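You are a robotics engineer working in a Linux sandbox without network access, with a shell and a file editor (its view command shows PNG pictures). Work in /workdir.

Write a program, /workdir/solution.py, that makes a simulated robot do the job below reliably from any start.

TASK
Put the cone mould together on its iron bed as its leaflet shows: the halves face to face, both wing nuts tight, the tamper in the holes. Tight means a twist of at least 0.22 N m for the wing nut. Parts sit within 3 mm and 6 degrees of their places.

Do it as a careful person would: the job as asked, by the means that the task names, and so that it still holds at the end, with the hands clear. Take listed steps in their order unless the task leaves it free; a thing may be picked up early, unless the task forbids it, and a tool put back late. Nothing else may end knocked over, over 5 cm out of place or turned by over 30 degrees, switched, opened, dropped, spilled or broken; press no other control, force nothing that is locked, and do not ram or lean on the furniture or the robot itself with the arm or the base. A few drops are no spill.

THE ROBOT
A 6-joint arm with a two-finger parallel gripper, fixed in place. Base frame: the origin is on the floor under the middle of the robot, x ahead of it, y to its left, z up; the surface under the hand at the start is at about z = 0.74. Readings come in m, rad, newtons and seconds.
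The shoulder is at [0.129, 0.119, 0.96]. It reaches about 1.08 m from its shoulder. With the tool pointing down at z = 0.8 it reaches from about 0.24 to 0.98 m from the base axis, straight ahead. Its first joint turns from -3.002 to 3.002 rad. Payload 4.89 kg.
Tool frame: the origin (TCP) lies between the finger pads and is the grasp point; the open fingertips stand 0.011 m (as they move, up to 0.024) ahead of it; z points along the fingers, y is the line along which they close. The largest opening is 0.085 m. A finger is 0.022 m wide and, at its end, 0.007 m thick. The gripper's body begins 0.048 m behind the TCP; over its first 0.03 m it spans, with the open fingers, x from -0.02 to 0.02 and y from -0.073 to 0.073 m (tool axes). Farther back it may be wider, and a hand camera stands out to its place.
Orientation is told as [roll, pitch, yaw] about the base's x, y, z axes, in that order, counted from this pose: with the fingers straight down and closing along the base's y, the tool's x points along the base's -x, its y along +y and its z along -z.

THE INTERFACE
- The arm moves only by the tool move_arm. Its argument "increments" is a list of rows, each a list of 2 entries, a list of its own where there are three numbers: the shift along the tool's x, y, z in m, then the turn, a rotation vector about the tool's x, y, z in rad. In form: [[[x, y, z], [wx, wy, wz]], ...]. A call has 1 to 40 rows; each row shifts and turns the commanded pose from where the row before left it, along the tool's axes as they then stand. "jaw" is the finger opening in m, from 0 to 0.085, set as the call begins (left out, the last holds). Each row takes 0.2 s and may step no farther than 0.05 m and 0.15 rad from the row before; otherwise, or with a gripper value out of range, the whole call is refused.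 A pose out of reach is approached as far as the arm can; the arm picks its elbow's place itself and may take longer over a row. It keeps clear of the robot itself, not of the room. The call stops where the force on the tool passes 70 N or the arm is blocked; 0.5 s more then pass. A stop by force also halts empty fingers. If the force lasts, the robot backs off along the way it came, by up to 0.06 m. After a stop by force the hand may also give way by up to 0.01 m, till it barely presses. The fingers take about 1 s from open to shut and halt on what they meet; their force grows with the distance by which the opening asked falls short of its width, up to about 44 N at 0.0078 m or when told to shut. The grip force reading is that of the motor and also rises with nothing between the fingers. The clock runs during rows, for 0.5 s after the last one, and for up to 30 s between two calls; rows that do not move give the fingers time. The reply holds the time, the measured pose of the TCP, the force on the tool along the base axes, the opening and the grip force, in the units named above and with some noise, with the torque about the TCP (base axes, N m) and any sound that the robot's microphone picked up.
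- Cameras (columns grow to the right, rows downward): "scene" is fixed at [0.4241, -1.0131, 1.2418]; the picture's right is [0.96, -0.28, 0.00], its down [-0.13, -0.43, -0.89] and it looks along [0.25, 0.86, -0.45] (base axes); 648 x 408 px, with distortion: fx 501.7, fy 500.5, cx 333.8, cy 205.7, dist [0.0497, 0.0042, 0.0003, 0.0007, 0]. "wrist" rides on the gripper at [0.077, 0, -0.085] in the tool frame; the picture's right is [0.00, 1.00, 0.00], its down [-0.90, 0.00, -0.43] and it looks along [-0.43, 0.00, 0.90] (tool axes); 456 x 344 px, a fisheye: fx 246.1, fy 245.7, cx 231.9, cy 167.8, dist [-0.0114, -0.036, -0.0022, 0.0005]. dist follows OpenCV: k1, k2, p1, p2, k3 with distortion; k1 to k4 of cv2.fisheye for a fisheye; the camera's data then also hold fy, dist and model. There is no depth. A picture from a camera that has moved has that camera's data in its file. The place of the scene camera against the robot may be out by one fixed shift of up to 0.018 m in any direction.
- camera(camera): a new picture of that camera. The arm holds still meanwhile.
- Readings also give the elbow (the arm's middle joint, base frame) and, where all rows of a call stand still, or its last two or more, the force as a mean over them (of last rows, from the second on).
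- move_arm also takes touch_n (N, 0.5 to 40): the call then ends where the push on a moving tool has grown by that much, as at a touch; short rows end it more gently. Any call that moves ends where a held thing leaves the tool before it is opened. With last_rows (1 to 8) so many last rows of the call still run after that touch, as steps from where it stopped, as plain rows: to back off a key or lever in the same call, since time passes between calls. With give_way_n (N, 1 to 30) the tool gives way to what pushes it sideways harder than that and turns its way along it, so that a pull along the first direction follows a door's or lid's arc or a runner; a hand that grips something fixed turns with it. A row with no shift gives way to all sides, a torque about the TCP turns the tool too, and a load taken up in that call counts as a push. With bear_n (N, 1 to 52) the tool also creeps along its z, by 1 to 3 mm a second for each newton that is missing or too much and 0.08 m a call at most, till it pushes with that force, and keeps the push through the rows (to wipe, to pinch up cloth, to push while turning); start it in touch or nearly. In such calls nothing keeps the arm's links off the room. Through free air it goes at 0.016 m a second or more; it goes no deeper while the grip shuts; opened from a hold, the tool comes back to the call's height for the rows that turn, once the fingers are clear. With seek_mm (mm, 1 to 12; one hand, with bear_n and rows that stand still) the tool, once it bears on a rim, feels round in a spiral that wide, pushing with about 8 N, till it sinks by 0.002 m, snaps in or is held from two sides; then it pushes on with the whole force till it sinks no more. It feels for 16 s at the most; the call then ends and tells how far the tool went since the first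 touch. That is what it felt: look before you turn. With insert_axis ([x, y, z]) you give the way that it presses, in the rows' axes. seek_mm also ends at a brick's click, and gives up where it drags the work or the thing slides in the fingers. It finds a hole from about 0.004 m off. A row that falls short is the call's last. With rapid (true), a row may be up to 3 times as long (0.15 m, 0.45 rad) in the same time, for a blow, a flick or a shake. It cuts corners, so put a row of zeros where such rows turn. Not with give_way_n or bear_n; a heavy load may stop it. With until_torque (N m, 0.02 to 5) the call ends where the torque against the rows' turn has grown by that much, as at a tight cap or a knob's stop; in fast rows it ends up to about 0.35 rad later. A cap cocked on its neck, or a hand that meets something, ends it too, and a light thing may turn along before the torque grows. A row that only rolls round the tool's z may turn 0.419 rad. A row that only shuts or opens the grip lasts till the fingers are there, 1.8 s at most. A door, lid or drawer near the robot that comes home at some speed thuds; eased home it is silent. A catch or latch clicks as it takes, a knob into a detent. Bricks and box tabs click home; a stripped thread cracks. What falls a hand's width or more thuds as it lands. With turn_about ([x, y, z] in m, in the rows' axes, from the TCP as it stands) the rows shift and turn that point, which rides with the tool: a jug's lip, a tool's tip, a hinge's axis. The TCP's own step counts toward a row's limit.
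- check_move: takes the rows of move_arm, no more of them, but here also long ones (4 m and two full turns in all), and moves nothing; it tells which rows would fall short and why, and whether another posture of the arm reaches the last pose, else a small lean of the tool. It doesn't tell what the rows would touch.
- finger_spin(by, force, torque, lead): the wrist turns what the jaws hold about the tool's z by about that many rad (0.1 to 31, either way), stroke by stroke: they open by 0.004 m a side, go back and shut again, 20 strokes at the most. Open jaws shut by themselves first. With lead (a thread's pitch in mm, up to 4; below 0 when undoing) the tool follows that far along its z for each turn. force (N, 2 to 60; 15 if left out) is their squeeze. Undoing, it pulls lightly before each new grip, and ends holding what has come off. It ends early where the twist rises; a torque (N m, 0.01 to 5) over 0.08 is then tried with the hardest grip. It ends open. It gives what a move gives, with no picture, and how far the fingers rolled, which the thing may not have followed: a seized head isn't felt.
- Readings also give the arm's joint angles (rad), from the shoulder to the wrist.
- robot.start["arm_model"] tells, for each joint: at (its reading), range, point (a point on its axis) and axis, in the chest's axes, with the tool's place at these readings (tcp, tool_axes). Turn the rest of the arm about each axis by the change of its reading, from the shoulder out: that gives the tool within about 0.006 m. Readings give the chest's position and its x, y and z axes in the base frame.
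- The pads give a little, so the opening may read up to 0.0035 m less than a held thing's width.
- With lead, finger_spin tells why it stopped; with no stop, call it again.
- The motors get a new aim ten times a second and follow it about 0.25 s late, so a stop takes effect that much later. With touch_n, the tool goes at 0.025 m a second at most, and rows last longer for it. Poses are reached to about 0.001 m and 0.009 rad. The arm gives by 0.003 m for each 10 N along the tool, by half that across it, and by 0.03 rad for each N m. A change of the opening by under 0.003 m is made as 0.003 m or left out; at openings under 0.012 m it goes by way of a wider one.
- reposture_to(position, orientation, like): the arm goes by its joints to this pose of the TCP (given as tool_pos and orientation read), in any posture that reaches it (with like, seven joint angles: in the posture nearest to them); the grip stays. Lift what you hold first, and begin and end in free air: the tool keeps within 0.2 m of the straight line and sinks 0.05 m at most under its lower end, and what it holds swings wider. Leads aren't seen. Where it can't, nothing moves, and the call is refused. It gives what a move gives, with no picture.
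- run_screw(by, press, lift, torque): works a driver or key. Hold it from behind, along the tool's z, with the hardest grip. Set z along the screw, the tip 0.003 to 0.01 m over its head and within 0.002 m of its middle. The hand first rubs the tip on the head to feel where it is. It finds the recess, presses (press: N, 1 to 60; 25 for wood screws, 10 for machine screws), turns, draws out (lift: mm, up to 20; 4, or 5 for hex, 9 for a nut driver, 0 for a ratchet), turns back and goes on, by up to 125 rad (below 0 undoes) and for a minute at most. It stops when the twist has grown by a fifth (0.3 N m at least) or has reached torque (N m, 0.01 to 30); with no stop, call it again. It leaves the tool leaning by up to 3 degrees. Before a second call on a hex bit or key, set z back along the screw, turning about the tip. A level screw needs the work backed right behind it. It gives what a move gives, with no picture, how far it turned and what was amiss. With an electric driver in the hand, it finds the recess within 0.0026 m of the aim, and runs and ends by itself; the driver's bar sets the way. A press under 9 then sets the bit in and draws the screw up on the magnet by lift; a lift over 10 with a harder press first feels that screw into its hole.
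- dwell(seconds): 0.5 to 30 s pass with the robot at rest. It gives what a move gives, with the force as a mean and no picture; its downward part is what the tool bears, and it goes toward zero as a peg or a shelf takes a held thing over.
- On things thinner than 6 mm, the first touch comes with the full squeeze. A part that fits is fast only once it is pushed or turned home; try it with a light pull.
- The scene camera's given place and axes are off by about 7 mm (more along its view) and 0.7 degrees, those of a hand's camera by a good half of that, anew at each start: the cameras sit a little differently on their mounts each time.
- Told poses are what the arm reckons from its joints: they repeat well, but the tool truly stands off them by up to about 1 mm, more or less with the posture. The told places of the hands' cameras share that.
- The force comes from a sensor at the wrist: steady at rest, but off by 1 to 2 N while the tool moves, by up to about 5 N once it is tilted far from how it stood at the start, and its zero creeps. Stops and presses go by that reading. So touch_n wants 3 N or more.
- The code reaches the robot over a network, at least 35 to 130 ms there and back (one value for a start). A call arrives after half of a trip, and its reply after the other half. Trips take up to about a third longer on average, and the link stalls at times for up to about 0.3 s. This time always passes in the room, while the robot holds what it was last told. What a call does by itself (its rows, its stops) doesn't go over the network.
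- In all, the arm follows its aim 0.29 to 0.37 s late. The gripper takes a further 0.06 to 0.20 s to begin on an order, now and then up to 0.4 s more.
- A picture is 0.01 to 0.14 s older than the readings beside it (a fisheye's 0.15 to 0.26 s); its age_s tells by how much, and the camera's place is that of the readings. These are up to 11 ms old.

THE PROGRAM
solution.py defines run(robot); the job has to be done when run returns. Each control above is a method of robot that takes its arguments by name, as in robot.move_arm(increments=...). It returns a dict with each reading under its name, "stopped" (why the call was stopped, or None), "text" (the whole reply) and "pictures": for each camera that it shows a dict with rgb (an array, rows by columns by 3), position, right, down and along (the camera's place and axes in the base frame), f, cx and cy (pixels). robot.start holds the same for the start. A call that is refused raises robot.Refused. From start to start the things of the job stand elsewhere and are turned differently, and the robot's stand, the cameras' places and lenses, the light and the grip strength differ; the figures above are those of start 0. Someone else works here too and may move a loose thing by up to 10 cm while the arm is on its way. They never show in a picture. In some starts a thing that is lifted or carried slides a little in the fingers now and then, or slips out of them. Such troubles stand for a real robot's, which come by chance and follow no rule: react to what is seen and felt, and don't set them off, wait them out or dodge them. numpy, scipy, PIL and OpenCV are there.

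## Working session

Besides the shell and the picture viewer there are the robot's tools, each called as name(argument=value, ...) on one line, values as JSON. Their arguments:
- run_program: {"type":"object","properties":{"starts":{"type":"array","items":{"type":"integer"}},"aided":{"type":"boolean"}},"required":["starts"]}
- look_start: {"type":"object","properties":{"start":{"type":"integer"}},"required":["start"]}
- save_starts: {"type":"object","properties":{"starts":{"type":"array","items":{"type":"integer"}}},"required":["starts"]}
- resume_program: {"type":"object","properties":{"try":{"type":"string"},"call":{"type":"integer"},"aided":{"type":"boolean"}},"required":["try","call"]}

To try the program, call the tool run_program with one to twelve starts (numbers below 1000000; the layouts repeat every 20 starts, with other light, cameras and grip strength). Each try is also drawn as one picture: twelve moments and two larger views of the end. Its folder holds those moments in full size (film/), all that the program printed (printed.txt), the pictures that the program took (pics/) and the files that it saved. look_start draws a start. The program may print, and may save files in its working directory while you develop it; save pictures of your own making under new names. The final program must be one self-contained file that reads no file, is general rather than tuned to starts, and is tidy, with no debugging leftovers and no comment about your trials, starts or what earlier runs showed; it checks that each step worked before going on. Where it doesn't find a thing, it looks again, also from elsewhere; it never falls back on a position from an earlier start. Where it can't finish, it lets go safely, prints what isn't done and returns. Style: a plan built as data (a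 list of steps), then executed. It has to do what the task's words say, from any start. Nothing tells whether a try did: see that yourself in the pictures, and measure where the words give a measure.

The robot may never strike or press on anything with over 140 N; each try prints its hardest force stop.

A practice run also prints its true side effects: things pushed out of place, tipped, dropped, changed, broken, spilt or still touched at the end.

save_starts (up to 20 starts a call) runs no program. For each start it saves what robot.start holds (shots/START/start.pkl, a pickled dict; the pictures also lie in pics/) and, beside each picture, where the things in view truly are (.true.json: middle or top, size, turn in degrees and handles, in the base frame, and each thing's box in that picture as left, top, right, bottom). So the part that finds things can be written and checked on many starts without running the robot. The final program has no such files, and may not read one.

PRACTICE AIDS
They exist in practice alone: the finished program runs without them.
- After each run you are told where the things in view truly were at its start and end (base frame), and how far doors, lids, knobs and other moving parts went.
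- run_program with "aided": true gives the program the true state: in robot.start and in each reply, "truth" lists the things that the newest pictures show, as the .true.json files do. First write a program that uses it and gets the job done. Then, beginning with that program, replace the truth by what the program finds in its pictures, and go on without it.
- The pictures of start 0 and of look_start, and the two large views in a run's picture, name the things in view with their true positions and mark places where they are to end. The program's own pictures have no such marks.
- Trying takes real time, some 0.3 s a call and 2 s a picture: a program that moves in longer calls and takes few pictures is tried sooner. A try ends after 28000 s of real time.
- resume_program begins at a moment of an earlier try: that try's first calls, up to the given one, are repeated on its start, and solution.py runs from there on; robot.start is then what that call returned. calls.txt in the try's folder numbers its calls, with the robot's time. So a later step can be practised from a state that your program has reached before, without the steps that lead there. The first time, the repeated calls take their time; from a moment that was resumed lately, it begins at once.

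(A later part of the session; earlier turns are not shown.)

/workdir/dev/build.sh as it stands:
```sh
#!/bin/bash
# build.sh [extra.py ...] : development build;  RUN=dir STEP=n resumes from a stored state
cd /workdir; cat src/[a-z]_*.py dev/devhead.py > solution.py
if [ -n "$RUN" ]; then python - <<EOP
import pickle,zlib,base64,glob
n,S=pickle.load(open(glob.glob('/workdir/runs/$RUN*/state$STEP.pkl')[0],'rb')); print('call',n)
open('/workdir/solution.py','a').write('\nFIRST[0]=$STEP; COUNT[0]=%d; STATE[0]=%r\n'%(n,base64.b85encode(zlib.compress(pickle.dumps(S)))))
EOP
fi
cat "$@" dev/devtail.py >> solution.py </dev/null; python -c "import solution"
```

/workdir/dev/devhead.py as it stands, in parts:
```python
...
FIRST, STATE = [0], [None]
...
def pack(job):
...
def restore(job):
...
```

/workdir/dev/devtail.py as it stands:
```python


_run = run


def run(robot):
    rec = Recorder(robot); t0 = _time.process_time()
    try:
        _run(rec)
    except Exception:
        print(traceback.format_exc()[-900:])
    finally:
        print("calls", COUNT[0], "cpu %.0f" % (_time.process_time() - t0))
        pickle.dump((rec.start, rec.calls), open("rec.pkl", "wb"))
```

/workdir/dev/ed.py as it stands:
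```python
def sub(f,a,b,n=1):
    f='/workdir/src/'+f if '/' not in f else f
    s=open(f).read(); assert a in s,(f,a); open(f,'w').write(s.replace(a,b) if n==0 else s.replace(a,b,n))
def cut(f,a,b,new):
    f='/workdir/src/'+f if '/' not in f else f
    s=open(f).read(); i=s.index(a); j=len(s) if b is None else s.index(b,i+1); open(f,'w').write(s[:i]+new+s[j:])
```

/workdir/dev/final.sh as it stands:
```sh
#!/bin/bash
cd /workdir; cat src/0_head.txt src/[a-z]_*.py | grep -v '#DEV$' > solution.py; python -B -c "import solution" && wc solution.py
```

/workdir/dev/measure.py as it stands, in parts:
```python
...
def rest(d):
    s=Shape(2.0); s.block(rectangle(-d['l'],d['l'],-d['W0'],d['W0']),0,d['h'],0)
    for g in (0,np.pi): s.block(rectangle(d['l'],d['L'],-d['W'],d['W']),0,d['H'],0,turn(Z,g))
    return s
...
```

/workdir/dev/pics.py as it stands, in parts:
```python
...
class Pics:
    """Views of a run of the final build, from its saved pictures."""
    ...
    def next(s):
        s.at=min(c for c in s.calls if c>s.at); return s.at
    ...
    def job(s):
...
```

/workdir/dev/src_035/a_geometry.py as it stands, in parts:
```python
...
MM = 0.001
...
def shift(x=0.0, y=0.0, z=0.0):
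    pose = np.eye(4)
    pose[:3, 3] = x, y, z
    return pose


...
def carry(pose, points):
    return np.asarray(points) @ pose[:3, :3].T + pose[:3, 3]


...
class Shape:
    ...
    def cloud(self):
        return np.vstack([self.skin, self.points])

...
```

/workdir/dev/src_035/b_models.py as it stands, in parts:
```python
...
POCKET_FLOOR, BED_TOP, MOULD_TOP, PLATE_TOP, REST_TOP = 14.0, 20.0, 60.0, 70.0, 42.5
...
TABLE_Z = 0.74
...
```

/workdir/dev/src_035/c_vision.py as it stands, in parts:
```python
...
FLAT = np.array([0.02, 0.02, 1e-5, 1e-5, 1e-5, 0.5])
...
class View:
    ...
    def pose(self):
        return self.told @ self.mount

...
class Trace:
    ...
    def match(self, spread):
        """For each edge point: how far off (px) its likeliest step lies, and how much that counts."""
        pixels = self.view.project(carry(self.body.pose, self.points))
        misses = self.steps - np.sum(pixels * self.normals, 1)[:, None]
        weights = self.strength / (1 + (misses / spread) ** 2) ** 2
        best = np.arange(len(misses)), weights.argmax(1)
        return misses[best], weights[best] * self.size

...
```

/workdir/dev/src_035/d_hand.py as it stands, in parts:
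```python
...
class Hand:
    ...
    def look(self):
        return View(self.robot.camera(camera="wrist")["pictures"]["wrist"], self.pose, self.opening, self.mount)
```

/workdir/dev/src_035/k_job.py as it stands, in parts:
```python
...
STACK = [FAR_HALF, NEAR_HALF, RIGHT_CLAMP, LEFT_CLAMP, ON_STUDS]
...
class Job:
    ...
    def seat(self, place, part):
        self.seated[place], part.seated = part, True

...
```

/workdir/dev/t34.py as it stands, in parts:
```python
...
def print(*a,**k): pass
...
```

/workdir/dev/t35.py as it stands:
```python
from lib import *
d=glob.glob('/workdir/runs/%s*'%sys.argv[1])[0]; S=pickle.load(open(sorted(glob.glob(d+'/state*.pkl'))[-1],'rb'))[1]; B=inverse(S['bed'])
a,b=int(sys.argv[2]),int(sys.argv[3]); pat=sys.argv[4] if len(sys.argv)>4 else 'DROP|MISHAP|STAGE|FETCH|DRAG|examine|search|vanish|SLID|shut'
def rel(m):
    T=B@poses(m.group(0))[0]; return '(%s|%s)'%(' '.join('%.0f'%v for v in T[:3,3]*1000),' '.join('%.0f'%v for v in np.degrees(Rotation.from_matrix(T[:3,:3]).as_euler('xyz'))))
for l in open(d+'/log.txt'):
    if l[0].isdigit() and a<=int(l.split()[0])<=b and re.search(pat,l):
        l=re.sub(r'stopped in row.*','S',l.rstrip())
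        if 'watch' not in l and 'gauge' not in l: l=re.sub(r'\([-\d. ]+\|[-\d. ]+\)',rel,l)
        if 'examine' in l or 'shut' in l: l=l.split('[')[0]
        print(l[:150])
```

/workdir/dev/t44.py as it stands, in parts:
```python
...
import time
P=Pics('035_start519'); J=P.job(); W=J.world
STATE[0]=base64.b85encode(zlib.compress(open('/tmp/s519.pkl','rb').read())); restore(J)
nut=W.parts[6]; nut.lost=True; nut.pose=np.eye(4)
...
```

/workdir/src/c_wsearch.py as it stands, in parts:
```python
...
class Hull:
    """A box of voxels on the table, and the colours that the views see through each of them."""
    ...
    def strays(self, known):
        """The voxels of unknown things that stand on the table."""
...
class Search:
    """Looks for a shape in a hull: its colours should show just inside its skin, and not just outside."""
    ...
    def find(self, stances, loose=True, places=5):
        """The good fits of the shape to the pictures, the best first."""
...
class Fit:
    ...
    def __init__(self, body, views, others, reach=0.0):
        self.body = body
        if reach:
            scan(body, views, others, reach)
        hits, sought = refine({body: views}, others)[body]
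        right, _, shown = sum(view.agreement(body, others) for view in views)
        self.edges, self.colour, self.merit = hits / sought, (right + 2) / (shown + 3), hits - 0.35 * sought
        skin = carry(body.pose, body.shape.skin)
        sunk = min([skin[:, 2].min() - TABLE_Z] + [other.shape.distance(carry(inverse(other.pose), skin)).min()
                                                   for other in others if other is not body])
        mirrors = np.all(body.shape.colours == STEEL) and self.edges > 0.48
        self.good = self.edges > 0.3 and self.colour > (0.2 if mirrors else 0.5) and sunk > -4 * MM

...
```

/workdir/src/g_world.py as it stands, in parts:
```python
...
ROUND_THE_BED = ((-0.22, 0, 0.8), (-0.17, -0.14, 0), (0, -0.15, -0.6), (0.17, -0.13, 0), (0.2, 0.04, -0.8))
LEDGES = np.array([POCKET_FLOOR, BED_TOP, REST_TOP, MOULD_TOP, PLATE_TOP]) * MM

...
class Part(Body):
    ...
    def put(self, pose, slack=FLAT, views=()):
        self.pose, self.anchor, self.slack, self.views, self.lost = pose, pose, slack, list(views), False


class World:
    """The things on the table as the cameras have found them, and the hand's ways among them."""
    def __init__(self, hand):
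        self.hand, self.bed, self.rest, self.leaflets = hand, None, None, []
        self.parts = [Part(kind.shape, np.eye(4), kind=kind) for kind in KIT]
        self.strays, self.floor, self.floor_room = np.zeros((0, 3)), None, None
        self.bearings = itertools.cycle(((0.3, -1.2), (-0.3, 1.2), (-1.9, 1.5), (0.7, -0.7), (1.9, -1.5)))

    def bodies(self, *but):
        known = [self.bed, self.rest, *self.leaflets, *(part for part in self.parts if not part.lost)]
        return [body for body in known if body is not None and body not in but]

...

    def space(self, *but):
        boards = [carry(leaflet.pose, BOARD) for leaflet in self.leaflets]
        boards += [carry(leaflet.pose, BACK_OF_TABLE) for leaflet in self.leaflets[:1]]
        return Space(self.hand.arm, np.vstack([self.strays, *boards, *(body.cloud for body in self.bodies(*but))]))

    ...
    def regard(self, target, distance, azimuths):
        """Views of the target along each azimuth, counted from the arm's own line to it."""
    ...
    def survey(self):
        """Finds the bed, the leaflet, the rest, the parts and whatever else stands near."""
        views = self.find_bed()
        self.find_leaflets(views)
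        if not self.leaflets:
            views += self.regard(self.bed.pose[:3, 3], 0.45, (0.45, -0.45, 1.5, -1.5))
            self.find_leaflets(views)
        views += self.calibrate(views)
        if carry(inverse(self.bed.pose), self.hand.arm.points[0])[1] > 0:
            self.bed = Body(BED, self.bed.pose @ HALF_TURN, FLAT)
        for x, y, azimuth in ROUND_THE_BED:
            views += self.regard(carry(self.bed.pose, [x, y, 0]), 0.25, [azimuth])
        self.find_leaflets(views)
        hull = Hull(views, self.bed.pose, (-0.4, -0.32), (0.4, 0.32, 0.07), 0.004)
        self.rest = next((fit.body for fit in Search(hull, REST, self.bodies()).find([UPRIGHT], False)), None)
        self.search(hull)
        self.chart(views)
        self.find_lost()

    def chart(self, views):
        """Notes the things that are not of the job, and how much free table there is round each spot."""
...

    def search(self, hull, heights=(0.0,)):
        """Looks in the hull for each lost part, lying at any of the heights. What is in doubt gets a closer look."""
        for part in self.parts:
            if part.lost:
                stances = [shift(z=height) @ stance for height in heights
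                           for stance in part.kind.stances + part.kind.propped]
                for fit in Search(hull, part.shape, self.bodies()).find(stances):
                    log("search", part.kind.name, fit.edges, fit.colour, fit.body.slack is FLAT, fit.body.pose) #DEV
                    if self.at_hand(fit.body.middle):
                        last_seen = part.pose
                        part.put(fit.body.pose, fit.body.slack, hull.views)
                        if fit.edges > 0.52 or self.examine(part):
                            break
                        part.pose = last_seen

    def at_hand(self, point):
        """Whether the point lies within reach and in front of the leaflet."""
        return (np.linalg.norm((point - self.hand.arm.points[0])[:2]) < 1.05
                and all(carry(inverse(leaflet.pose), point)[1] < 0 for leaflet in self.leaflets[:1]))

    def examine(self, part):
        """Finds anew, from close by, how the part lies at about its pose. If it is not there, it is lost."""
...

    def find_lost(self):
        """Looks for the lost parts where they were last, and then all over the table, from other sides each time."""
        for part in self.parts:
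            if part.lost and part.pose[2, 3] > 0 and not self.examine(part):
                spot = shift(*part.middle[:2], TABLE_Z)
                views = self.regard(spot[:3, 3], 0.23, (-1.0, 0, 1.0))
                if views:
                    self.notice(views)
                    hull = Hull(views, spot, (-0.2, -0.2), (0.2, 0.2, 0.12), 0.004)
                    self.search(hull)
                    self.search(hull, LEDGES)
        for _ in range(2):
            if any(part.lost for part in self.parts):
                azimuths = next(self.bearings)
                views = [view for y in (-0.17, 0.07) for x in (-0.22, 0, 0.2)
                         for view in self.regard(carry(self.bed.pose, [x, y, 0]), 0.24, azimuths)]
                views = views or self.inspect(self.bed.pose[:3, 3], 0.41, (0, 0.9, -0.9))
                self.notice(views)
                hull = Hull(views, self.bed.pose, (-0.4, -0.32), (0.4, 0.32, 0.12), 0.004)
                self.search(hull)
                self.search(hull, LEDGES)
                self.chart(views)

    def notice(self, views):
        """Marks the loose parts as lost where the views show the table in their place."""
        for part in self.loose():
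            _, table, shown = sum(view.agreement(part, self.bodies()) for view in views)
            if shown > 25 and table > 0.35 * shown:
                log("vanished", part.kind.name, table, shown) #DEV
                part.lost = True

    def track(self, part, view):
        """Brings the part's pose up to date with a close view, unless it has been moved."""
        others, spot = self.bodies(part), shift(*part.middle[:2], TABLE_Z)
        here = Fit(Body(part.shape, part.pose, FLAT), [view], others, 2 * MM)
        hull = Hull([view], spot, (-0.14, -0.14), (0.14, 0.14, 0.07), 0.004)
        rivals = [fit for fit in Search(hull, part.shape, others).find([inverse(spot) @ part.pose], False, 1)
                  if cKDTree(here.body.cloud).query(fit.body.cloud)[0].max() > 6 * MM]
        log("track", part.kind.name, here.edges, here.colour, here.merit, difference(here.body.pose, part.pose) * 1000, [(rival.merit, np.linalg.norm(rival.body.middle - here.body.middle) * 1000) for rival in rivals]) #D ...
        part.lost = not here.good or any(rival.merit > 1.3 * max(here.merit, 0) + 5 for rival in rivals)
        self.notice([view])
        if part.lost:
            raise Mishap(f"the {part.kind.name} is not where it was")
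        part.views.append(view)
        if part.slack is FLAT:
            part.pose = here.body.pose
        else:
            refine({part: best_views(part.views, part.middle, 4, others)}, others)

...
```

```bash
cd /workdir/dev; python - <<'E'
from ed import *
sub('c_wsearch.py','self.edges > 0.48','self.edges > 0.52')
sub('c_wsearch.py','(0.2 if mirrors','(0.3 if mirrors')
sub('c_wsearch.py','''        self.body = body
        if reach:''','''        self.body, self.views = body, views
        if reach:''')
cut('g_world.py','    def search(self, hull','    def at_hand(','''    def search(self, hulls, heights=(0.0,)):
        """Looks in the hulls for each lost part, lying at any of the heights. What is in doubt gets a closer look."""
        for part in self.missing():
            stances = [shift(z=height) @ stance for height in heights
                       for stance in part.kind.stances + part.kind.propped]
            fits = [fit for hull in hulls for fit in Search(hull, part.shape, self.bodies()).find(stances)
                    if self.at_hand(fit.body.middle)]
            last_seen = part.pose
            for fit in sorted(fits, key=lambda fit: -fit.edges)[:5]:
                log("search", part.kind.name, fit.edges, fit.colour, fit.body.slack is FLAT, fit.body.pose) #DEV
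                part.put(fit.body.pose, fit.body.slack, fit.views)
                if fit.edges > 0.52 or self.examine(part):
                    self.strays = self.strays[cKDTree(part.cloud[:, :2]).query(self.strays[:, :2])[0] > 0.015]
                    break
                part.pose = last_seen

''')
cut('g_world.py','    def find_lost(self):','    def notice(','''    def search_round(self, spots, azimuth):
        """Looks for the lost parts near the spots, on the table and then on the ledges of the mould and the rest."""
        hulls = []
        for x, y, _ in spots:
            views = self.regard(np.array([x, y, TABLE_Z]), 0.23, (azimuth - 1.0, azimuth, azimuth + 1.0))
            if views:
                self.notice(views)
                hulls.append(Hull(views, shift(x, y, TABLE_Z), (-0.2, -0.2), (0.2, 0.2, 0.12), 0.004))
        self.search(hulls)
        self.search(hulls, LEDGES)

    def find_lost(self):
        """Looks for the lost parts where they were last, and then all over the table, from other sides each time."""
        for part in self.parts:
            if part.lost and part.pose[2, 3] > 0 and not self.examine(part):
                self.search_round([part.middle], 0.0)
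        if self.missing():
            self.search_round(carry(self.bed.pose, ALL_OVER), next(self.bearings))

''')
sub('g_world.py','''((0.3, -1.2), (-0.3, 1.2), (-1.9, 1.5), (0.7, -0.7), (1.9, -1.5))''','''(0.0, 0.5, -0.5, 1.2, -1.2)''')
sub('g_world.py','''LEDGES = ''','''ALL_OVER = [(x, y, 0) for y in (-0.17, 0.07) for x in (-0.22, 0, 0.2)]
LEDGES = ''')
sub('g_world.py','''        self.search(hull)
        self.chart(views)
''','''        self.search([hull])
        self.chart(views)
''')
sub('g_world.py','''    def space(self, *but):''','''    def missing(self):
        return [part for part in self.parts if part.lost]

    def space(self, *but):''')
E
sed -n 25,175p ../src/g_world.py
```

```text
    seated: bool = False
    fumbles: int = 0

    def put(self, pose, slack=FLAT, views=()):
        self.pose, self.anchor, self.slack, self.views, self.lost = pose, pose, slack, list(views), False


class World:
    """The things on the table as the cameras have found them, and the hand's ways among them."""

    def __init__(self, hand):
        self.hand, self.bed, self.rest, self.leaflets = hand, None, None, []
        self.parts = [Part(kind.shape, np.eye(4), kind=kind) for kind in KIT]
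        self.strays, self.floor, self.floor_room = np.zeros((0, 3)), None, None
        self.bearings = itertools.cycle((0.0, 0.5, -0.5, 1.2, -1.2))

    def bodies(self, *but):
        known = [self.bed, self.rest, *self.leaflets, *(part for part in self.parts if not part.lost)]
        return [body for body in known if body is not None and body not in but]

    def loose(self, *but):
        return [part for part in self.parts if not (part.lost or part.seated or part in but)]

    def missing(self):
        return [part for part in self.parts if part.lost]

    def space(self, *but):
        boards = [carry(leaflet.pose, BOARD) for leaflet in self.leaflets]
        boards += [carry(leaflet.pose, BACK_OF_TABLE) for leaflet in self.leaflets[:1]]
        return Space(self.hand.arm, np.vstack([self.strays, *boards, *(body.cloud for body in self.bodies(*but))]))

    def travel(self, pose, opening=None, load=None):
        """Goes to the pose by a clear way: with the jaws set to the opening, or with a load in them."""
        hand, options = self.hand, {} if opening is None else {"jaw": float(opening)}
        width = hand.opening
        for _ in range(3):
            way = self.space().route(hand.pose, pose, max(opening or 0, hand.opening), load)
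            if way is None:
                raise Mishap("there is no clear way")
            if hand.move(*way, still=2, **options) and apart(hand.pose, pose)[0] < 5 * MM:
                return
            stopped = hand.reply["stopped"] or "it fell short"
            hand.weigh()
            if "left the tool" not in stopped or load is not None and hand.opening < width - 4 * MM:
                break
        raise Mishap(f"the arm stopped on its way ({stopped})")

    def regard(self, target, distance, azimuths):
        """Views of the target along each azimuth, counted from the arm's own line to it."""
        views = []
        for azimuth in azimuths:
            space = self.space()
            pose = space.vantage(target, distance, heading(target - self.hand.arm.points[0]) + azimuth)
            if pose is not None and space.route(self.hand.pose, pose, WIDEST) is not None:
                self.travel(pose, WIDEST)
                views.append(self.hand.look())
        return views

    def inspect(self, target, distance, azimuths):
        """As regard, for a check that cannot do without a view."""
        views = self.regard(target, distance, azimuths)
        if not views:
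            raise Mishap("the camera gets no view of the work")
        return views

    def find_bed(self):
        """Looks where the scene camera suggests, then all round the robot. Gives the views that show the bed."""
        scene = Hull([View(self.hand.robot.camera(camera="scene")["pictures"]["scene"])],
                     shift(z=TABLE_Z), (-0.4, -1.1), (1.2, 1.2, 0.04), 0.008)
        hints = [pose[:3, 3] for _, pose in Search(scene, BED, []).guesses([UPRIGHT])[:1]]
        hints += [self.hand.arm.points[0] * [1, 1, 0] + [0.68 * np.cos(a), 0.68 * np.sin(a), TABLE_Z]
                  for a in (0.8, 0.3, -0.2, -0.7, 1.3, -1.2)]
        for hint in hints:
            views = self.regard(hint, 0.41, (0, 0.9, -0.9))
            hull = views and Hull(views, shift(*hint), (-0.3, -0.3), (0.3, 0.3, 0.05), 0.006)
            guesses = hull and Search(hull, BED, []).guesses([UPRIGHT])
            if guesses:
                bed = Body(BED, guesses[0][1], FLAT)
                scan(bed, views, [], 8 * MM)
                refine({bed: views}, [], (4, 4, 3, 3, 2, 2, 1.5, 1), self.hand.mount)
                fit = Fit(bed, views, [])
                log("bed", fit.edges, fit.colour, bed.pose) #DEV
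                if fit.good and fit.edges > 0.35:
                    self.bed = bed
                    return views
                self.hand.mount[:] = np.eye(4)
        raise Mishap("the iron bed was not found")

    def find_leaflets(self, views):
        hull = Hull(views, self.bed.pose, (-0.8, -0.4), (0.8, 0.4, 0.016), 0.008)
        while len(self.leaflets) < 3:
            fits = Search(hull, LEAFLET, self.bodies()).find([UPRIGHT], False, 1)
            if not fits or fits[0].edges < 0.5 or fits[0].merit < 40:
                break
            self.leaflets.append(fits[0].body)
        self.leaflets.sort(key=lambda leaflet: apart(leaflet.pose, self.bed.pose)[0])

    def calibrate(self, views):
        """Fits the bed, and the camera's place on the hand, to close views from all sides. Gives those views."""
        close = self.regard(self.bed.pose[:3, 3] + 0.02 * Z, 0.25, (-1.57, -0.5, 0.5, 1.57))
        views, mount = views + close, self.hand.mount
        pads = Body(pads_shape(views[0].opening), np.eye(4), np.full(6, 1e-5))
        in_hand = [View(view.picture, np.eye(4), view.opening, mount) for view in views[:4]]
        refine({self.bed: views}, [], (5, 4, 3, 2), mount)
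        refine({self.bed: views, pads: in_hand}, [], (4, 3, 2, 1.5, 1, 1, 0.7, 0.7), mount)
        log("calibrated", self.bed.pose, difference(mount, np.eye(4)) * 1000) #DEV
        return close

    def survey(self):
        """Finds the bed, the leaflet, the rest, the parts and whatever else stands near."""
        views = self.find_bed()
        self.find_leaflets(views)
        if not self.leaflets:
            views += self.regard(self.bed.pose[:3, 3], 0.45, (0.45, -0.45, 1.5, -1.5))
            self.find_leaflets(views)
        views += self.calibrate(views)
        if carry(inverse(self.bed.pose), self.hand.arm.points[0])[1] > 0:
            self.bed = Body(BED, self.bed.pose @ HALF_TURN, FLAT)
        for x, y, azimuth in ROUND_THE_BED:
            views += self.regard(carry(self.bed.pose, [x, y, 0]), 0.25, [azimuth])
        self.find_leaflets(views)
        hull = Hull(views, self.bed.pose, (-0.4, -0.32), (0.4, 0.32, 0.07), 0.004)
        self.rest = next((fit.body for fit in Search(hull, REST, self.bodies()).find([UPRIGHT], False)), None)
        self.search([hull])
        self.chart(views)
        self.find_lost()

    def chart(self, views):
        """Notes the things that are not of the job, and how much free table there is round each spot."""
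        hull = Hull(views, self.bed.pose, (-0.42, -0.33), (0.42, 0.33, 0.2), 0.006)
        points = hull.points.reshape(*hull.size, 3)
        known = cKDTree(np.vstack([body.cloud for body in self.bodies()])[:, :2])
        strays = hull.strays(self.bodies()) & (known.query(points[..., :1, :2])[0] > 0.015)
        self.strays = points[strays & ~ndimage.binary_erosion(strays) & (points[..., 2] > TABLE_Z + 0.008)]
        room = ndimage.distance_transform_edt(np.pad((hull.top > 0) & ~strays[..., 0], 1))[1:-1, 1:-1] * hull.step
        self.floor, self.floor_room = points[::2, ::2, 0, :2].reshape(-1, 2), room[::2, ::2].ravel()

    def search(self, hulls, heights=(0.0,)):
        """Looks in the hulls for each lost part, lying at any of the heights. What is in doubt gets a closer look."""
        for part in self.missing():
            stances = [shift(z=height) @ stance for height in heights
                       for stance in part.kind.stances + part.kind.propped]
            fits = [fit for hull in hulls for fit in Search(hull, part.shape, self.bodies()).find(stances)
                    if self.at_hand(fit.body.middle)]
            last_seen = part.pose
            for fit in sorted(fits, key=lambda fit: -fit.edges)[:5]:
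                log("search", part.kind.name, fit.edges, fit.colour, fit.body.slack is FLAT, fit.body.pose) #DEV
                part.put(fit.body.pose, fit.body.slack, fit.views)
                if fit.edges > 0.52 or self.examine(part):
                    self.strays = self.strays[cKDTree(part.cloud[:, :2]).query(self.strays[:, :2])[0] > 0.015]
                    break
```

```bash
cd /workdir/dev; export OPENBLAS_NUM_THREADS=1; cat > t45.py <<'E'
from pics import *
P=Pics('035_start519'); J=P.job(); W=J.world
STATE[0]=base64.b85encode(zlib.compress(open('/tmp/s519.pkl','rb').read())); restore(J)
for p,pl in zip([0,1,2,3,4],STACK): W.parts[p].put(W.bed.pose@pl.pose); J.seat(pl,W.parts[p])
W.parts[5].put(W.rest.pose@shift(z=REST_TOP*MM))
for n in W.parts[6:]: n.lost=True; n.pose=np.eye(4)
os.makedirs('/workdir/runs/made519',exist_ok=True); pickle.dump((340,pack(J)),open('/workdir/runs/made519/state10.pkl','wb'))
E
python t45.py; cat > x17.py <<'E'


def skewed_first(init=World.__init__):
    def new(self, hand):
        init(self, hand)
        for _ in range(3): next(self.bearings)
    return new
World.__init__ = skewed_first()
E
cd ..; RUN=made519 STEP=10 bash dev/build.sh dev/x17.py; mv runs/made519 dev/
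```

```text
call 340
```

resume_program(try="035_start519", call=340)

```text
start 519: the program ran to its end; ended at 1828 s after 348 calls; force stops 0; side effects: none; picture: runs/036_start519/film.png
truly, at the start (base frame, m): mould half middle [0.395, 0.606, 0.763], turned 168.0 degrees; end clamp middle [0.57, 0.622, 0.757], turned 17.0 degrees; mould half middle [0.198, 0.696, 0.763], turned -105.0 degrees; end clamp middle [0.575, 0.745, 0.757], turned -114.0 degrees; filling plate middle [0.337, 0.52, 0.745], turned -57.0 degrees; pin tamper middle [0.322, 0.955, 0.749], turned -1.0 degrees; wing nut middle [0.26, 0.774, 0.748], turned -84.0 degrees; wing nut middle [0.494, 0.784, 0.748], turned -17.0 degrees
truly, at the end (base frame, m): mould half middle [0.429, 0.726, 0.777], turned 135.0 degrees; end clamp middle [0.487, 0.681, 0.777], turned -45.0 degrees; end clamp middle [0.384, 0.783, 0.777], turned 135.0 degrees; filling plate middle [0.435, 0.732, 0.805], turned 135.0 degrees; pin tamper middle [0.435, 0.732, 0.802], turned 135.0 degrees; wing nut middle [0.373, 0.794, 0.821], turned 107.0 degrees; wing nut middle [0.497, 0.67, 0.821], turned -58.0 degrees; cork middle [0.049, 0.827, 0.75], turned -45.0 degrees; match holder middle [0.074, 0.909, 0.768], turned -45.0 degrees; sliding lid middle [0.154, 0.999, 0.75], turned -45.0 degrees; mould leaflet middle [0.611, 0.918, 0.873], turned -45.0 degrees; brass burner middle [0.004, 0.979, 0.768], turned -45.0 degrees
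While trying to screw on the first wing nut: the part was not found.
While trying to screw on the first wing nut: the wing nut is not where it was.
While trying to screw on the second wing nut: the wing nut has slipped out of the fingers.
While trying to screw on the second wing nut: the arm stopped on its way (stopped in row 6: the held thing left the tool; the commanded pose is now the measured one).
While trying to screw on the second wing nut: the wing nut has slipped out of the fingers.
The mould is put together.
calls 688 cpu 163
```

```bash
cd /workdir/dev; python t35.py 036_start519 0 900 | cut -c1-200; grep -h "track\|STOP\|TEXT" ../runs/036_start519/log.txt | cut -c1-200
```

```text
340 MISHAP the part was not found
378 search wing nut 0.67 0.97 True (59 56 13|120 0 104)
378 search wing nut 0.65 0.98 True (-47 -100 0|-0 0 169)
382 FETCH wing nut 0.87 (-47 -100 30|-180 0 -101) -> (-88 -0 107|-180 -0 -60)
384 MISHAP the wing nut is not where it was
392 examine wing nut 0.41 0.85 False (-47 -101 1|-0 1 -10) 
396 FETCH wing nut 0.87 (-47 -100 30|179 -0 -100) -> (-88 -0 107|-180 -0 -90)
403 shut 38.90 39.00 32.20 
455 STAGE wing nut 26.67 (67 61 26|179 -7 -88) -> (121 -139 26|-180 0 -135)
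463 shut 17.20 20.00 26.60 
465 MISHAP the wing nut has slipped out of the fingers
479 search wing nut 0.71 0.80 False (61 58 9|91 -19 103)
479 STAGE wing nut 25.45 (71 59 30|179 4 -77) -> (125 -135 29|-180 -15 -135)
486 shut 19.10 20.00 33.00 
490 MISHAP the arm stopped on its way (S
504 search wing nut 0.62 0.85 True (34 100 8|90 19 -36)
504 STAGE wing nut 24.05 (23 86 23|-180 0 -126) -> (117 -142 27|-161 -54 -45)
511 shut 38.00 38.00 31.30 
525 examine wing nut 0.43 0.86 False (119 -138 0|-0 1 -136) 
525 FETCH wing nut 0.87 (119 -139 30|179 -0 134) -> (88 0 107|-180 -0 -60)
532 shut 38.90 39.00 32.50 
534 MISHAP the wing nut has slipped out of the fingers
542 examine wing nut 0.45 0.84 True (121 -135 0|0 0 -136) 
542 FETCH wing nut 0.87 (121 -135 30|180 0 134) -> (88 0 107|-180 -0 -60)
549 shut 38.90 39.00 31.30 
666 FETCH pin tamper 1.09 (-180 0 72|-180 -0 -90) -> (-0 0 99|-180 0 180)
673 shut 18.20 18.00 32.80 
384 track wing nut 0.40 0.46 7.10 [0.05 -0.33 0.00 -0.00 0.00 -8.04] []
398 track wing nut 0.44 0.52 13.20 [-0.00 -0.03 0.00 -0.00 0.00 -3.62] []
457 track wing nut 0.66 0.78 43.47 [0.42 -0.76 0.00 0.00 0.00 20.27] []
461 STOP move_arm stopped in row 1: the held thing left the tool; the commanded pose is now the measured one
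481 track wing nut 0.74 0.68 40.67 [-0.11 -0.08 -0.00 -0.00 -0.00 3.36] []
489 STOP move_arm stopped in row 6: the held thing left the tool; the commanded pose is now the measured one
506 track wing nut 0.67 0.64 46.26 [0.28 0.12 0.00 -0.00 0.00 6.28] []
527 track wing nut 0.44 0.96 12.02 [-0.23 0.40 0.00 -0.00 0.00 1.58] []
534 STOP move_arm stopped in row 3: the held thing left the tool; the commanded pose is now the measured one
544 track wing nut 0.50 0.97 20.45 [0.15 0.04 0.00 0.00 0.00 3.81] []
668 track pin tamper 0.67 0.86 48.80 [-1.60 -1.23 0.00 0.00 -0.00 -4.42] []
```

```bash
cd /workdir; grep -h vanished runs/036*/log.txt | head; python - <<'E'
import glob,re,collections,numpy as np
S=collections.defaultdict(list)
for f in sorted(glob.glob('/workdir/runs/02[6-9]*/log.txt')+glob.glob('/workdir/runs/03*/log.txt')):
    L=open(f).read().split('\n')
    for i,l in enumerate(L):
        m=re.match(r'\d+ track (\w+ \w+) ([\d.]+) ([\d.]+) ',l)
        if m:
            bad=any('not where it was' in x for x in L[i+1:i+4] if x.split(' ')[0]==l.split(' ')[0])
            S[m[1],bad].append((float(m[2]),float(m[3])))
for k,v in sorted(S.items()):
    v=np.array(v); print(k,len(v),v.tolist() if k[1] else ('edges',np.sort(v[:,0])[:6],'colour',np.sort(v[:,1])[:6]))
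E
grep -h vanished runs/0[23]*/log.txt | cut -d' ' -f2- | head -30
```

```text
('end clamp', False) 75 ('edges', array([0.43, 0.51, 0.58, 0.59, 0.59, 0.6 ]), 'colour', array([0.71, 0.75, 0.81, 0.82, 0.85, 0.86]))
('end clamp', True) 5 [[0.37, 0.73], [0.05, 0.0], [0.1, 0.01], [0.02, 0.01], [0.01, 0.01]]
('filling plate', False) 35 ('edges', array([0.7 , 0.71, 0.74, 0.75, 0.76, 0.76]), 'colour', array([0.74, 0.74, 0.79, 0.91, 0.95, 0.95]))
('mould half', False) 84 ('edges', array([0.46, 0.52, 0.58, 0.58, 0.59, 0.6 ]), 'colour', array([0.79, 0.8 , 0.8 , 0.8 , 0.83, 0.83]))
('mould half', True) 5 [[0.48, 0.94], [0.47, 0.97], [0.34, 0.97], [0.47, 0.93], [0.55, 0.91]]
('pin tamper', False) 86 ('edges', array([0.34, 0.4 , 0.41, 0.41, 0.42, 0.42]), 'colour', array([0.75, 0.78, 0.78, 0.78, 0.8 , 0.81]))
('pin tamper', True) 1 [[0.32, 0.56]]
('wing nut', False) 174 ('edges', array([0.33, 0.35, 0.35, 0.37, 0.37, 0.37]), 'colour', array([0.52, 0.59, 0.64, 0.67, 0.68, 0.68]))
('wing nut', True) 4 [[0.56, 0.0], [0.02, 0.02], [0.18, 0.02], [0.4, 0.46]]
vanished pin tamper 11.02 99.87 281.00
vanished pin tamper 2.00 716.93 792.00
```

```bash
cd /workdir/dev; python - <<'E'
from ed import *
sub('g_world.py','''        part.lost = not here.good or any(rival.merit > 1.3 * max(here.merit, 0) + 5 for rival in rivals)
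        self.notice([view])
''','''        self.notice([view])
        outdone = any(rival.merit > 1.3 * max(here.merit, 0) + 5 for rival in rivals)
        part.lost = outdone or min(here.edges, here.colour) < 0.25
''')
E
cd ..; bash dev/final.sh; python dev/lint.py; awk 'length($0)>120 {print NR": "$0}' solution.py
```

```text
  2077  12636 104964 solution.py
```

run_program(starts=[601,602,603,604,605,606,607,608,619,616,610,613])

```text
start 601: the program ran to its end; ended at 1330 s after 571 calls; force stops 0; side effects: none; picture: runs/037_start601/film.png
truly, at the start (base frame, m): mould half middle [0.42, 0.529, 0.763], turned 128.0 degrees; end clamp middle [0.459, 0.413, 0.757], turned -83.0 degrees; mould half middle [0.264, 0.68, 0.763], turned 49.0 degrees; end clamp middle [0.516, 0.701, 0.757], turned 109.0 degrees; filling plate middle [0.306, 0.454, 0.745], turned -43.0 degrees; pin tamper middle [0.273, 0.514, 0.759], turned 115.0 degrees; wing nut middle [0.551, 0.574, 0.748], turned 49.0 degrees; wing nut middle [0.327, 0.627, 0.748], turned -151.0 degrees
truly, at the end (base frame, m): end clamp middle [0.486, 0.61, 0.777], turned -45.0 degrees; mould half middle [0.429, 0.655, 0.777], turned 135.0 degrees; end clamp middle [0.383, 0.713, 0.777], turned 135.0 degrees; filling plate middle [0.435, 0.66, 0.805], turned 135.0 degrees; pin tamper middle [0.435, 0.661, 0.802], turned 135.0 degrees; wing nut middle [0.372, 0.724, 0.82], turned 160.0 degrees; wing nut middle [0.497, 0.599, 0.821], turned 75.0 degrees
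While trying to lay the nuts and the tamper ready: the pin tamper has slipped out of the fingers.
While trying to stand the first half in the bed: the arm stopped on its way (stopped in row 6: the held thing left the tool; the commanded pose is now the measured one).
While trying to put on the first end clamp: the arm stopped on its way (stopped in row 4: the held thing left the tool; the commanded pose is now the measured one).
While trying to screw on the second wing nut: the part was not found.
The mould is put together.

start 602: the program ran to its end; ended at 1147 s after 455 calls; force stops 0; side effects: none; picture: runs/037_start602/film.png
truly, at the start (base frame, m): mould half middle [0.269, 0.683, 0.763], turned -109.0 degrees; end clamp middle [0.518, 0.569, 0.757], turned -117.0 degrees; mould half middle [0.407, 0.648, 0.763], turned -35.0 degrees; end clamp middle [0.362, 0.61, 0.757], turned -49.0 degrees; filling plate middle [0.371, 0.474, 0.745], turned -61.0 degrees; pin tamper middle [0.524, 0.722, 0.756], turned 140.0 degrees; wing nut middle [0.238, 0.8, 0.748], turned -3.0 degrees; wing nut middle [0.337, 0.827, 0.748], turned 19.0 degrees
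truly, at the end (base frame, m): end clamp middle [0.486, 0.68, 0.777], turned -45.0 degrees; mould half middle [0.429, 0.726, 0.777], turned 135.0 degrees; end clamp middle [0.384, 0.783, 0.777], turned 135.0 degrees; filling plate middle [0.435, 0.732, 0.805], turned 135.0 degrees; pin tamper middle [0.435, 0.731, 0.802], turned 135.0 degrees; wing nut middle [0.497, 0.67, 0.821], turned -12.0 degrees; wing nut middle [0.373, 0.794, 0.821], turned 129.0 degrees
The mould is put together.

start 603: the program ran to its end; ended at 1167 s after 451 calls; force stops 0; side effects: none; picture: runs/037_start603/film.png
truly, at the start (base frame, m): mould half middle [0.161, 0.722, 0.763], turned 80.0 degrees; end clamp middle [0.484, 0.509, 0.757], turned -36.0 degrees; mould half middle [0.386, 0.6, 0.763], turned -39.0 degrees; end clamp middle [0.609, 0.648, 0.757], turned 139.0 degrees; filling plate middle [0.389, 0.44, 0.745], turned -22.0 degrees; pin tamper middle [0.416, 0.792, 0.755], turned 90.0 degrees; wing nut middle [0.544, 0.542, 0.748], turned -138.0 degrees; wing nut middle [0.582, 0.511, 0.748], turned 99.0 degrees
truly, at the end (base frame, m): end clamp middle [0.384, 0.712, 0.777], turned 135.0 degrees; mould half middle [0.43, 0.655, 0.777], turned 135.0 degrees; end clamp middle [0.486, 0.61, 0.777], turned -45.0 degrees; filling plate middle [0.435, 0.662, 0.805], turned -45.0 degrees; pin tamper middle [0.435, 0.661, 0.802], turned -45.0 degrees; wing nut middle [0.497, 0.599, 0.821], turned -151.0 degrees; wing nut middle [0.373, 0.723, 0.821], turned -134.0 degrees
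The mould is put together.

start 604: the program ran to its end; ended at 1129 s after 459 calls; force stops 0; side effects: none; picture: runs/037_start604/film.png
truly, at the start (base frame, m): mould half middle [0.439, 0.649, 0.763], turned -54.0 degrees; end clamp middle [0.564, 0.534, 0.757], turned 31.0 degrees; mould half middle [0.324, 0.657, 0.763], turned 151.0 degrees; end clamp middle [0.699, 0.651, 0.757], turned 139.0 degrees; filling plate middle [0.272, 0.844, 0.745], turned -125.0 degrees; pin tamper middle [0.314, 0.857, 0.758], turned 131.0 degrees; wing nut middle [0.483, 0.693, 0.748], turned 142.0 degrees; wing nut middle [0.406, 0.77, 0.748], turned -104.0 degrees
truly, at the end (base frame, m): end clamp middle [0.592, 0.715, 0.777], turned -45.0 degrees; mould half middle [0.535, 0.761, 0.777], turned 135.0 degrees; end clamp middle [0.489, 0.819, 0.777], turned 135.0 degrees; filling plate middle [0.541, 0.766, 0.805], turned 135.0 degrees; pin tamper middle [0.541, 0.767, 0.802], turned -45.0 degrees; wing nut middle [0.479, 0.829, 0.821], turned 47.0 degrees; wing nut middle [0.603, 0.705, 0.821], turned -45.0 degrees
The mould is put together.

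start 605: the program ran to its end; ended at 1243 s after 493 calls; force stops 0; side effects: none; picture: runs/037_start605/film.png
truly, at the start (base frame, m): mould half middle [0.311, 0.621, 0.763], turned 161.0 degrees; end clamp middle [0.533, 0.838, 0.757], turned -171.0 degrees; mould half middle [0.245, 0.711, 0.763], turned 18.0 degrees; end clamp middle [0.542, 0.57, 0.757], turned 81.0 degrees; filling plate middle [0.463, 0.48, 0.745], turned 138.0 degrees; pin tamper middle [0.428, 0.675, 0.749], turned -111.0 degrees; wing nut middle [0.354, 0.742, 0.748], turned -35.0 degrees; wing nut middle [0.45, 0.869, 0.748], turned 142.0 degrees
truly, at the end (base frame, m): mould half middle [0.5, 0.726, 0.777], turned 135.0 degrees; end clamp middle [0.455, 0.783, 0.777], turned 135.0 degrees; end clamp middle [0.557, 0.681, 0.777], turned -45.0 degrees; filling plate middle [0.505, 0.732, 0.805], turned -45.0 degrees; pin tamper middle [0.506, 0.732, 0.802], turned 135.0 degrees; wing nut middle [0.443, 0.794, 0.821], turned 141.0 degrees; wing nut middle [0.568, 0.67, 0.821], turned 30.0 degrees
The mould is put together.

start 606: the program ran to its end; ended at 1175 s after 442 calls; force stops 0; side effects: none; picture: runs/037_start606/film.png
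truly, at the start (base frame, m): mould half middle [0.226, 0.706, 0.763], turned 139.0 degrees; end clamp middle [0.552, 0.571, 0.757], turned -45.0 degrees; mould half middle [0.188, 0.829, 0.763], turned 61.0 degrees; end clamp middle [0.366, 0.631, 0.757], turned 14.0 degrees; filling plate middle [0.346, 0.511, 0.745], turned -42.0 degrees; pin tamper middle [0.4, 0.917, 0.749], turned 110.0 degrees; wing nut middle [0.173, 0.671, 0.748], turned -60.0 degrees; wing nut middle [0.464, 0.567, 0.748], turned -170.0 degrees
truly, at the end (base frame, m): mould half middle [0.429, 0.726, 0.777], turned 135.0 degrees; end clamp middle [0.486, 0.681, 0.777], turned -44.0 degrees; end clamp middle [0.384, 0.783, 0.777], turned 135.0 degrees; filling plate middle [0.435, 0.731, 0.805], turned -45.0 degrees; pin tamper middle [0.435, 0.732, 0.802], turned 135.0 degrees; wing nut middle [0.373, 0.794, 0.821], turned 3.0 degrees; wing nut middle [0.497, 0.67, 0.821], turned -135.0 degrees
While trying to lay the nuts and the tamper ready: the pin tamper is not where it was.
The mould is put together.

start 607: the program ran to its end; ended at 1238 s after 482 calls; force stops 0; side effects: none; picture: runs/037_start607/film.png
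truly, at the start (base frame, m): mould half middle [0.235, 0.638, 0.763], turned -16.0 degrees; end clamp middle [0.334, 0.666, 0.757], turned -176.0 degrees; mould half middle [0.313, 0.905, 0.763], turned -125.0 degrees; end clamp middle [0.662, 0.614, 0.757], turned 26.0 degrees; filling plate middle [0.438, 0.493, 0.745], turned 103.0 degrees; pin tamper middle [0.186, 0.714, 0.749], turned -130.0 degrees; wing nut middle [0.525, 0.787, 0.748], turned 132.0 degrees; wing nut middle [0.488, 0.589, 0.748], turned -59.0 degrees
truly, at the end (base frame, m): end clamp middle [0.522, 0.645, 0.777], turned -45.0 degrees; mould half middle [0.464, 0.69, 0.777], turned 135.0 degrees; end clamp middle [0.419, 0.748, 0.777], turned 134.0 degrees; filling plate middle [0.47, 0.696, 0.805], turned -45.0 degrees; pin tamper middle [0.47, 0.697, 0.802], turned -45.0 degrees; wing nut middle [0.532, 0.634, 0.821], turned 52.0 degrees; wing nut middle [0.408, 0.759, 0.821], turned 180.0 degrees
The mould is put together.

start 608: the program ran to its end; ended at 1121 s after 438 calls; force stops 0; side effects: none; picture: runs/037_start608/film.png
truly, at the start (base frame, m): mould half middle [0.196, 0.635, 0.763], turned 124.0 degrees; end clamp middle [0.397, 0.612, 0.757], turned -39.0 degrees; mould half middle [0.266, 0.708, 0.763], turned 55.0 degrees; end clamp middle [0.535, 0.59, 0.757], turned 133.0 degrees; filling plate middle [0.343, 0.532, 0.745], turned -57.0 degrees; pin tamper middle [0.239, 0.878, 0.749], turned 52.0 degrees; wing nut middle [0.089, 0.775, 0.748], turned -72.0 degrees; wing nut middle [0.356, 0.668, 0.748], turned -150.0 degrees; cork middle [0.049, 0.827, 0.75], turned -45.0 degrees; cork middle [0.007, 0.87, 0.75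], turned -45.0 degrees; match holder middle [0.074, 0.909, 0.768], turned -45.0 degrees
truly, at the end (base frame, m): end clamp middle [0.384, 0.784, 0.777], turned 135.0 degrees; mould half middle [0.429, 0.726, 0.777], turned 135.0 degrees; end clamp middle [0.487, 0.681, 0.777], turned -45.0 degrees; filling plate middle [0.435, 0.731, 0.805], turned 135.0 degrees; pin tamper middle [0.435, 0.731, 0.802], turned 135.0 degrees; wing nut middle [0.497, 0.67, 0.821], turned 97.0 degrees; wing nut middle [0.373, 0.794, 0.82], turned 6.0 degrees; cork middle [0.049, 0.827, 0.75], turned -45.0 degrees; cork middle [0.007, 0.87, 0.75], turned -45.0 degrees; match holder middle [0.074, 0.909, 0.768], turned -45.0 degrees
The mould is put together.

start 619: the program ran to its end; ended at 1275 s after 500 calls; force stops 0; side effects: none; picture: runs/037_start619/film.png
truly, at the start (base frame, m): mould half middle [0.395, 0.606, 0.763], turned 168.0 degrees; end clamp middle [0.57, 0.622, 0.757], turned 17.0 degrees; mould half middle [0.198, 0.696, 0.763], turned -105.0 degrees; end clamp middle [0.575, 0.745, 0.757], turned -114.0 degrees; filling plate middle [0.337, 0.52, 0.745], turned -57.0 degrees; pin tamper middle [0.322, 0.955, 0.749], turned -1.0 degrees; wing nut middle [0.26, 0.774, 0.748], turned -84.0 degrees; wing nut middle [0.494, 0.784, 0.748], turned -17.0 degrees
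truly, at the end (base frame, m): mould half middle [0.429, 0.726, 0.777], turned 135.0 degrees; end clamp middle [0.486, 0.68, 0.777], turned -45.0 degrees; end clamp middle [0.384, 0.783, 0.777], turned 135.0 degrees; filling plate middle [0.434, 0.732, 0.805], turned 135.0 degrees; pin tamper middle [0.435, 0.731, 0.802], turned 135.0 degrees; wing nut middle [0.497, 0.67, 0.821], turned 164.0 degrees; wing nut middle [0.373, 0.794, 0.82], turned 40.0 degrees
While trying to put on the second end clamp: the arm stopped on its way (stopped in row 8: the held thing left the tool; the commanded pose is now the measured one).
The mould is put together.

start 616: the program ran to its end; ended at 1451 s after 535 calls; force stops 0; side effects: none; picture: runs/037_start616/film.png
truly, at the start (base frame, m): mould half middle [0.277, 0.621, 0.763], turned -174.0 degrees; end clamp middle [0.484, 0.489, 0.757], turned 34.0 degrees; mould half middle [0.6, 0.682, 0.763], turned 121.0 degrees; end clamp middle [0.659, 0.499, 0.757], turned -73.0 degrees; filling plate middle [0.385, 0.449, 0.745], turned 123.0 degrees; pin tamper middle [0.389, 0.835, 0.749], turned 49.0 degrees; wing nut middle [0.424, 0.612, 0.748], turned -164.0 degrees; wing nut middle [0.458, 0.725, 0.748], turned 89.0 degrees
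truly, at the end (base frame, m): mould half middle [0.535, 0.619, 0.777], turned 135.0 degrees; end clamp middle [0.49, 0.677, 0.777], turned 135.0 degrees; end clamp middle [0.593, 0.574, 0.777], turned -45.0 degrees; filling plate middle [0.541, 0.625, 0.805], turned -45.0 degrees; pin tamper middle [0.541, 0.625, 0.802], turned 135.0 degrees; wing nut middle [0.479, 0.688, 0.821], turned 12.0 degrees; wing nut middle [0.603, 0.564, 0.821], turned 173.0 degrees
While trying to lay the nuts and the tamper ready: the wing nut is not between the pads as it should be.
The mould is put together.

start 610: the program ran to its end; ended at 1196 s after 481 calls; force stops 0; side effects: none; picture: runs/037_start610/film.png
truly, at the start (base frame, m): mould half middle [0.185, 0.617, 0.763], turned -3.0 degrees; end clamp middle [0.475, 0.437, 0.757], turned 5.0 degrees; mould half middle [0.283, 0.452, 0.763], turned -39.0 degrees; end clamp middle [0.505, 0.73, 0.757], turned 0.0 degrees; filling plate middle [0.346, 0.46, 0.745], turned -45.0 degrees; pin tamper middle [0.368, 0.655, 0.757], turned -45.0 degrees; wing nut middle [0.452, 0.54, 0.748], turned -23.0 degrees; wing nut middle [0.59, 0.639, 0.748], turned -19.0 degrees; cork middle [0.049, 0.757, 0.75], turned -45.0 degrees; cork middle [0.007, 0.799, 0.75], turned -45.0 degrees
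truly, at the end (base frame, m): end clamp middle [0.487, 0.61, 0.777], turned -45.0 degrees; mould half middle [0.429, 0.655, 0.777], turned 135.0 degrees; end clamp middle [0.383, 0.713, 0.777], turned 135.0 degrees; filling plate middle [0.435, 0.661, 0.805], turned 135.0 degrees; pin tamper middle [0.435, 0.66, 0.802], turned 135.0 degrees; wing nut middle [0.497, 0.599, 0.821], turned 158.0 degrees; wing nut middle [0.373, 0.723, 0.821], turned 7.0 degrees; cork middle [0.049, 0.757, 0.75], turned -45.0 degrees; cork middle [0.007, 0.799, 0.75], turned -45.0 degrees
While trying to lay the nuts and the tamper ready: the wing nut is not between the pads as it should be.
The mould is put together.

start 613: the program ran to its end; ended at 1169 s after 475 calls; force stops 0; side effects: none; picture: runs/037_start613/film.png
truly, at the start (base frame, m): mould half middle [0.318, 0.508, 0.763], turned 86.0 degrees; end clamp middle [0.783, 0.699, 0.757], turned 90.0 degrees; mould half middle [0.49, 0.493, 0.763], turned -85.0 degrees; end clamp middle [0.695, 0.707, 0.757], turned 145.0 degrees; filling plate middle [0.698, 0.391, 0.745], turned 3.0 degrees; pin tamper middle [0.678, 0.511, 0.749], turned -101.0 degrees; wing nut middle [0.461, 0.749, 0.748], turned 53.0 degrees; wing nut middle [0.774, 0.499, 0.748], turned -5.0 degrees
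truly, at the end (base frame, m): end clamp middle [0.663, 0.625, 0.777], turned 0.0 degrees; mould half middle [0.59, 0.617, 0.777], turned 180.0 degrees; end clamp middle [0.518, 0.625, 0.777], turned 180.0 degrees; filling plate middle [0.59, 0.625, 0.805], turned 0.0 degrees; pin tamper middle [0.59, 0.625, 0.802], turned 0.0 degrees; wing nut middle [0.678, 0.625, 0.821], turned -7.0 degrees; wing nut middle [0.502, 0.625, 0.821], turned 108.0 degrees
The mould is put together.
```

```bash
cd /workdir/dev; python - <<'E'
import glob,cv2,os,numpy as np
ims=[]
for d in sorted(glob.glob('/workdir/runs/037_*')):
    files=sorted(glob.glob(d+'/pics/*wrist.png'),key=lambda f:int(os.path.basename(f).split('_')[0]))
    im=cv2.imread(files[-1]); cv2.putText(im,d[-3:],(4,18),0,.6,(0,255,255),1,cv2.LINE_AA); ims.append(im)
cv2.imwrite('/workdir/v/a.png',np.vstack([np.hstack(ims[i:i+4]) for i in (0,4,8)]))
# true end places: half, clamp, clamp, plate, tamper, nut, nut (x, y, yaw)
R={601:[(429,655,135),(486,610,-45),(383,713,135),(435,660,135),(435,661,135),(372,724),(497,599)],
602:[(429,726,135),(486,680,-45),(384,783,135),(435,732,135),(435,731,135),(497,670),(373,794)],
603:[(430,655,135),(384,712,135),(486,610,-45),(435,662,-45),(435,661,-45),(497,599),(373,723)],
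604:[(535,761,135),(592,715,-45),(489,819,135),(541,766,135),(541,767,-45),(479,829),(603,705)],
605:[(500,726,135),(455,783,135),(557,681,-45),(505,732,-45),(506,732,135),(443,794),(568,670)],
606:[(429,726,135),(486,681,-44),(384,783,135),(435,731,-45),(435,732,135),(373,794),(497,670)],
607:[(464,690,135),(522,645,-45),(419,748,134),(470,696,-45),(470,697,-45),(532,634),(408,759)],
608:[(429,726,135),(384,784,135),(487,681,-45),(435,731,135),(435,731,135),(497,670),(373,794)],
619:[(429,726,135),(486,680,-45),(384,783,135),(434,732,135),(435,731,135),(497,670),(373,794)],
616:[(535,619,135),(490,677,135),(593,574,-45),(541,625,-45),(541,625,135),(479,688),(603,564)],
610:[(429,655,135),(487,610,-45),(383,713,135),(435,661,135),(435,660,135),(497,599),(373,723)],
613:[(590,617,180),(663,625,0),(518,625,180),(590,625,0),(590,625,0),(678,625),(502,625)]}
for k,v in R.items():
    a,b=np.array(v[5:],float); c=(a+b)/2; u=(a-b)/np.linalg.norm(a-b); w=np.array([-u[1],u[0]]); yaw=np.degrees(np.arctan2(u[1],u[0]))
    e=[np.hypot(abs((p[:2]-c)@u)-x,abs((p[:2]-c)@w)-y) for p,(x,y) in zip(v,[(0,8),(72.5,0),(72.5,0),(0,0),(0,0)])]
    print(k,'worst off %.1f mm, %.1f deg'%(max(e),max(abs((p[2]-yaw+90)%180-90) for p in v[:5])))
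E
```

```text
601 worst off 1.6 mm, 0.0 deg
602 worst off 1.0 mm, 0.0 deg
603 worst off 1.0 mm, 0.0 deg
604 worst off 1.0 mm, 0.0 deg
605 worst off 1.0 mm, 0.2 deg
606 worst off 1.0 mm, 1.0 deg
607 worst off 0.9 mm, 0.8 deg
608 worst off 1.0 mm, 0.0 deg
619 worst off 1.0 mm, 0.0 deg
616 worst off 1.4 mm, 0.0 deg
610 worst off 1.0 mm, 0.0 deg
613 worst off 0.5 mm, 0.0 deg
```

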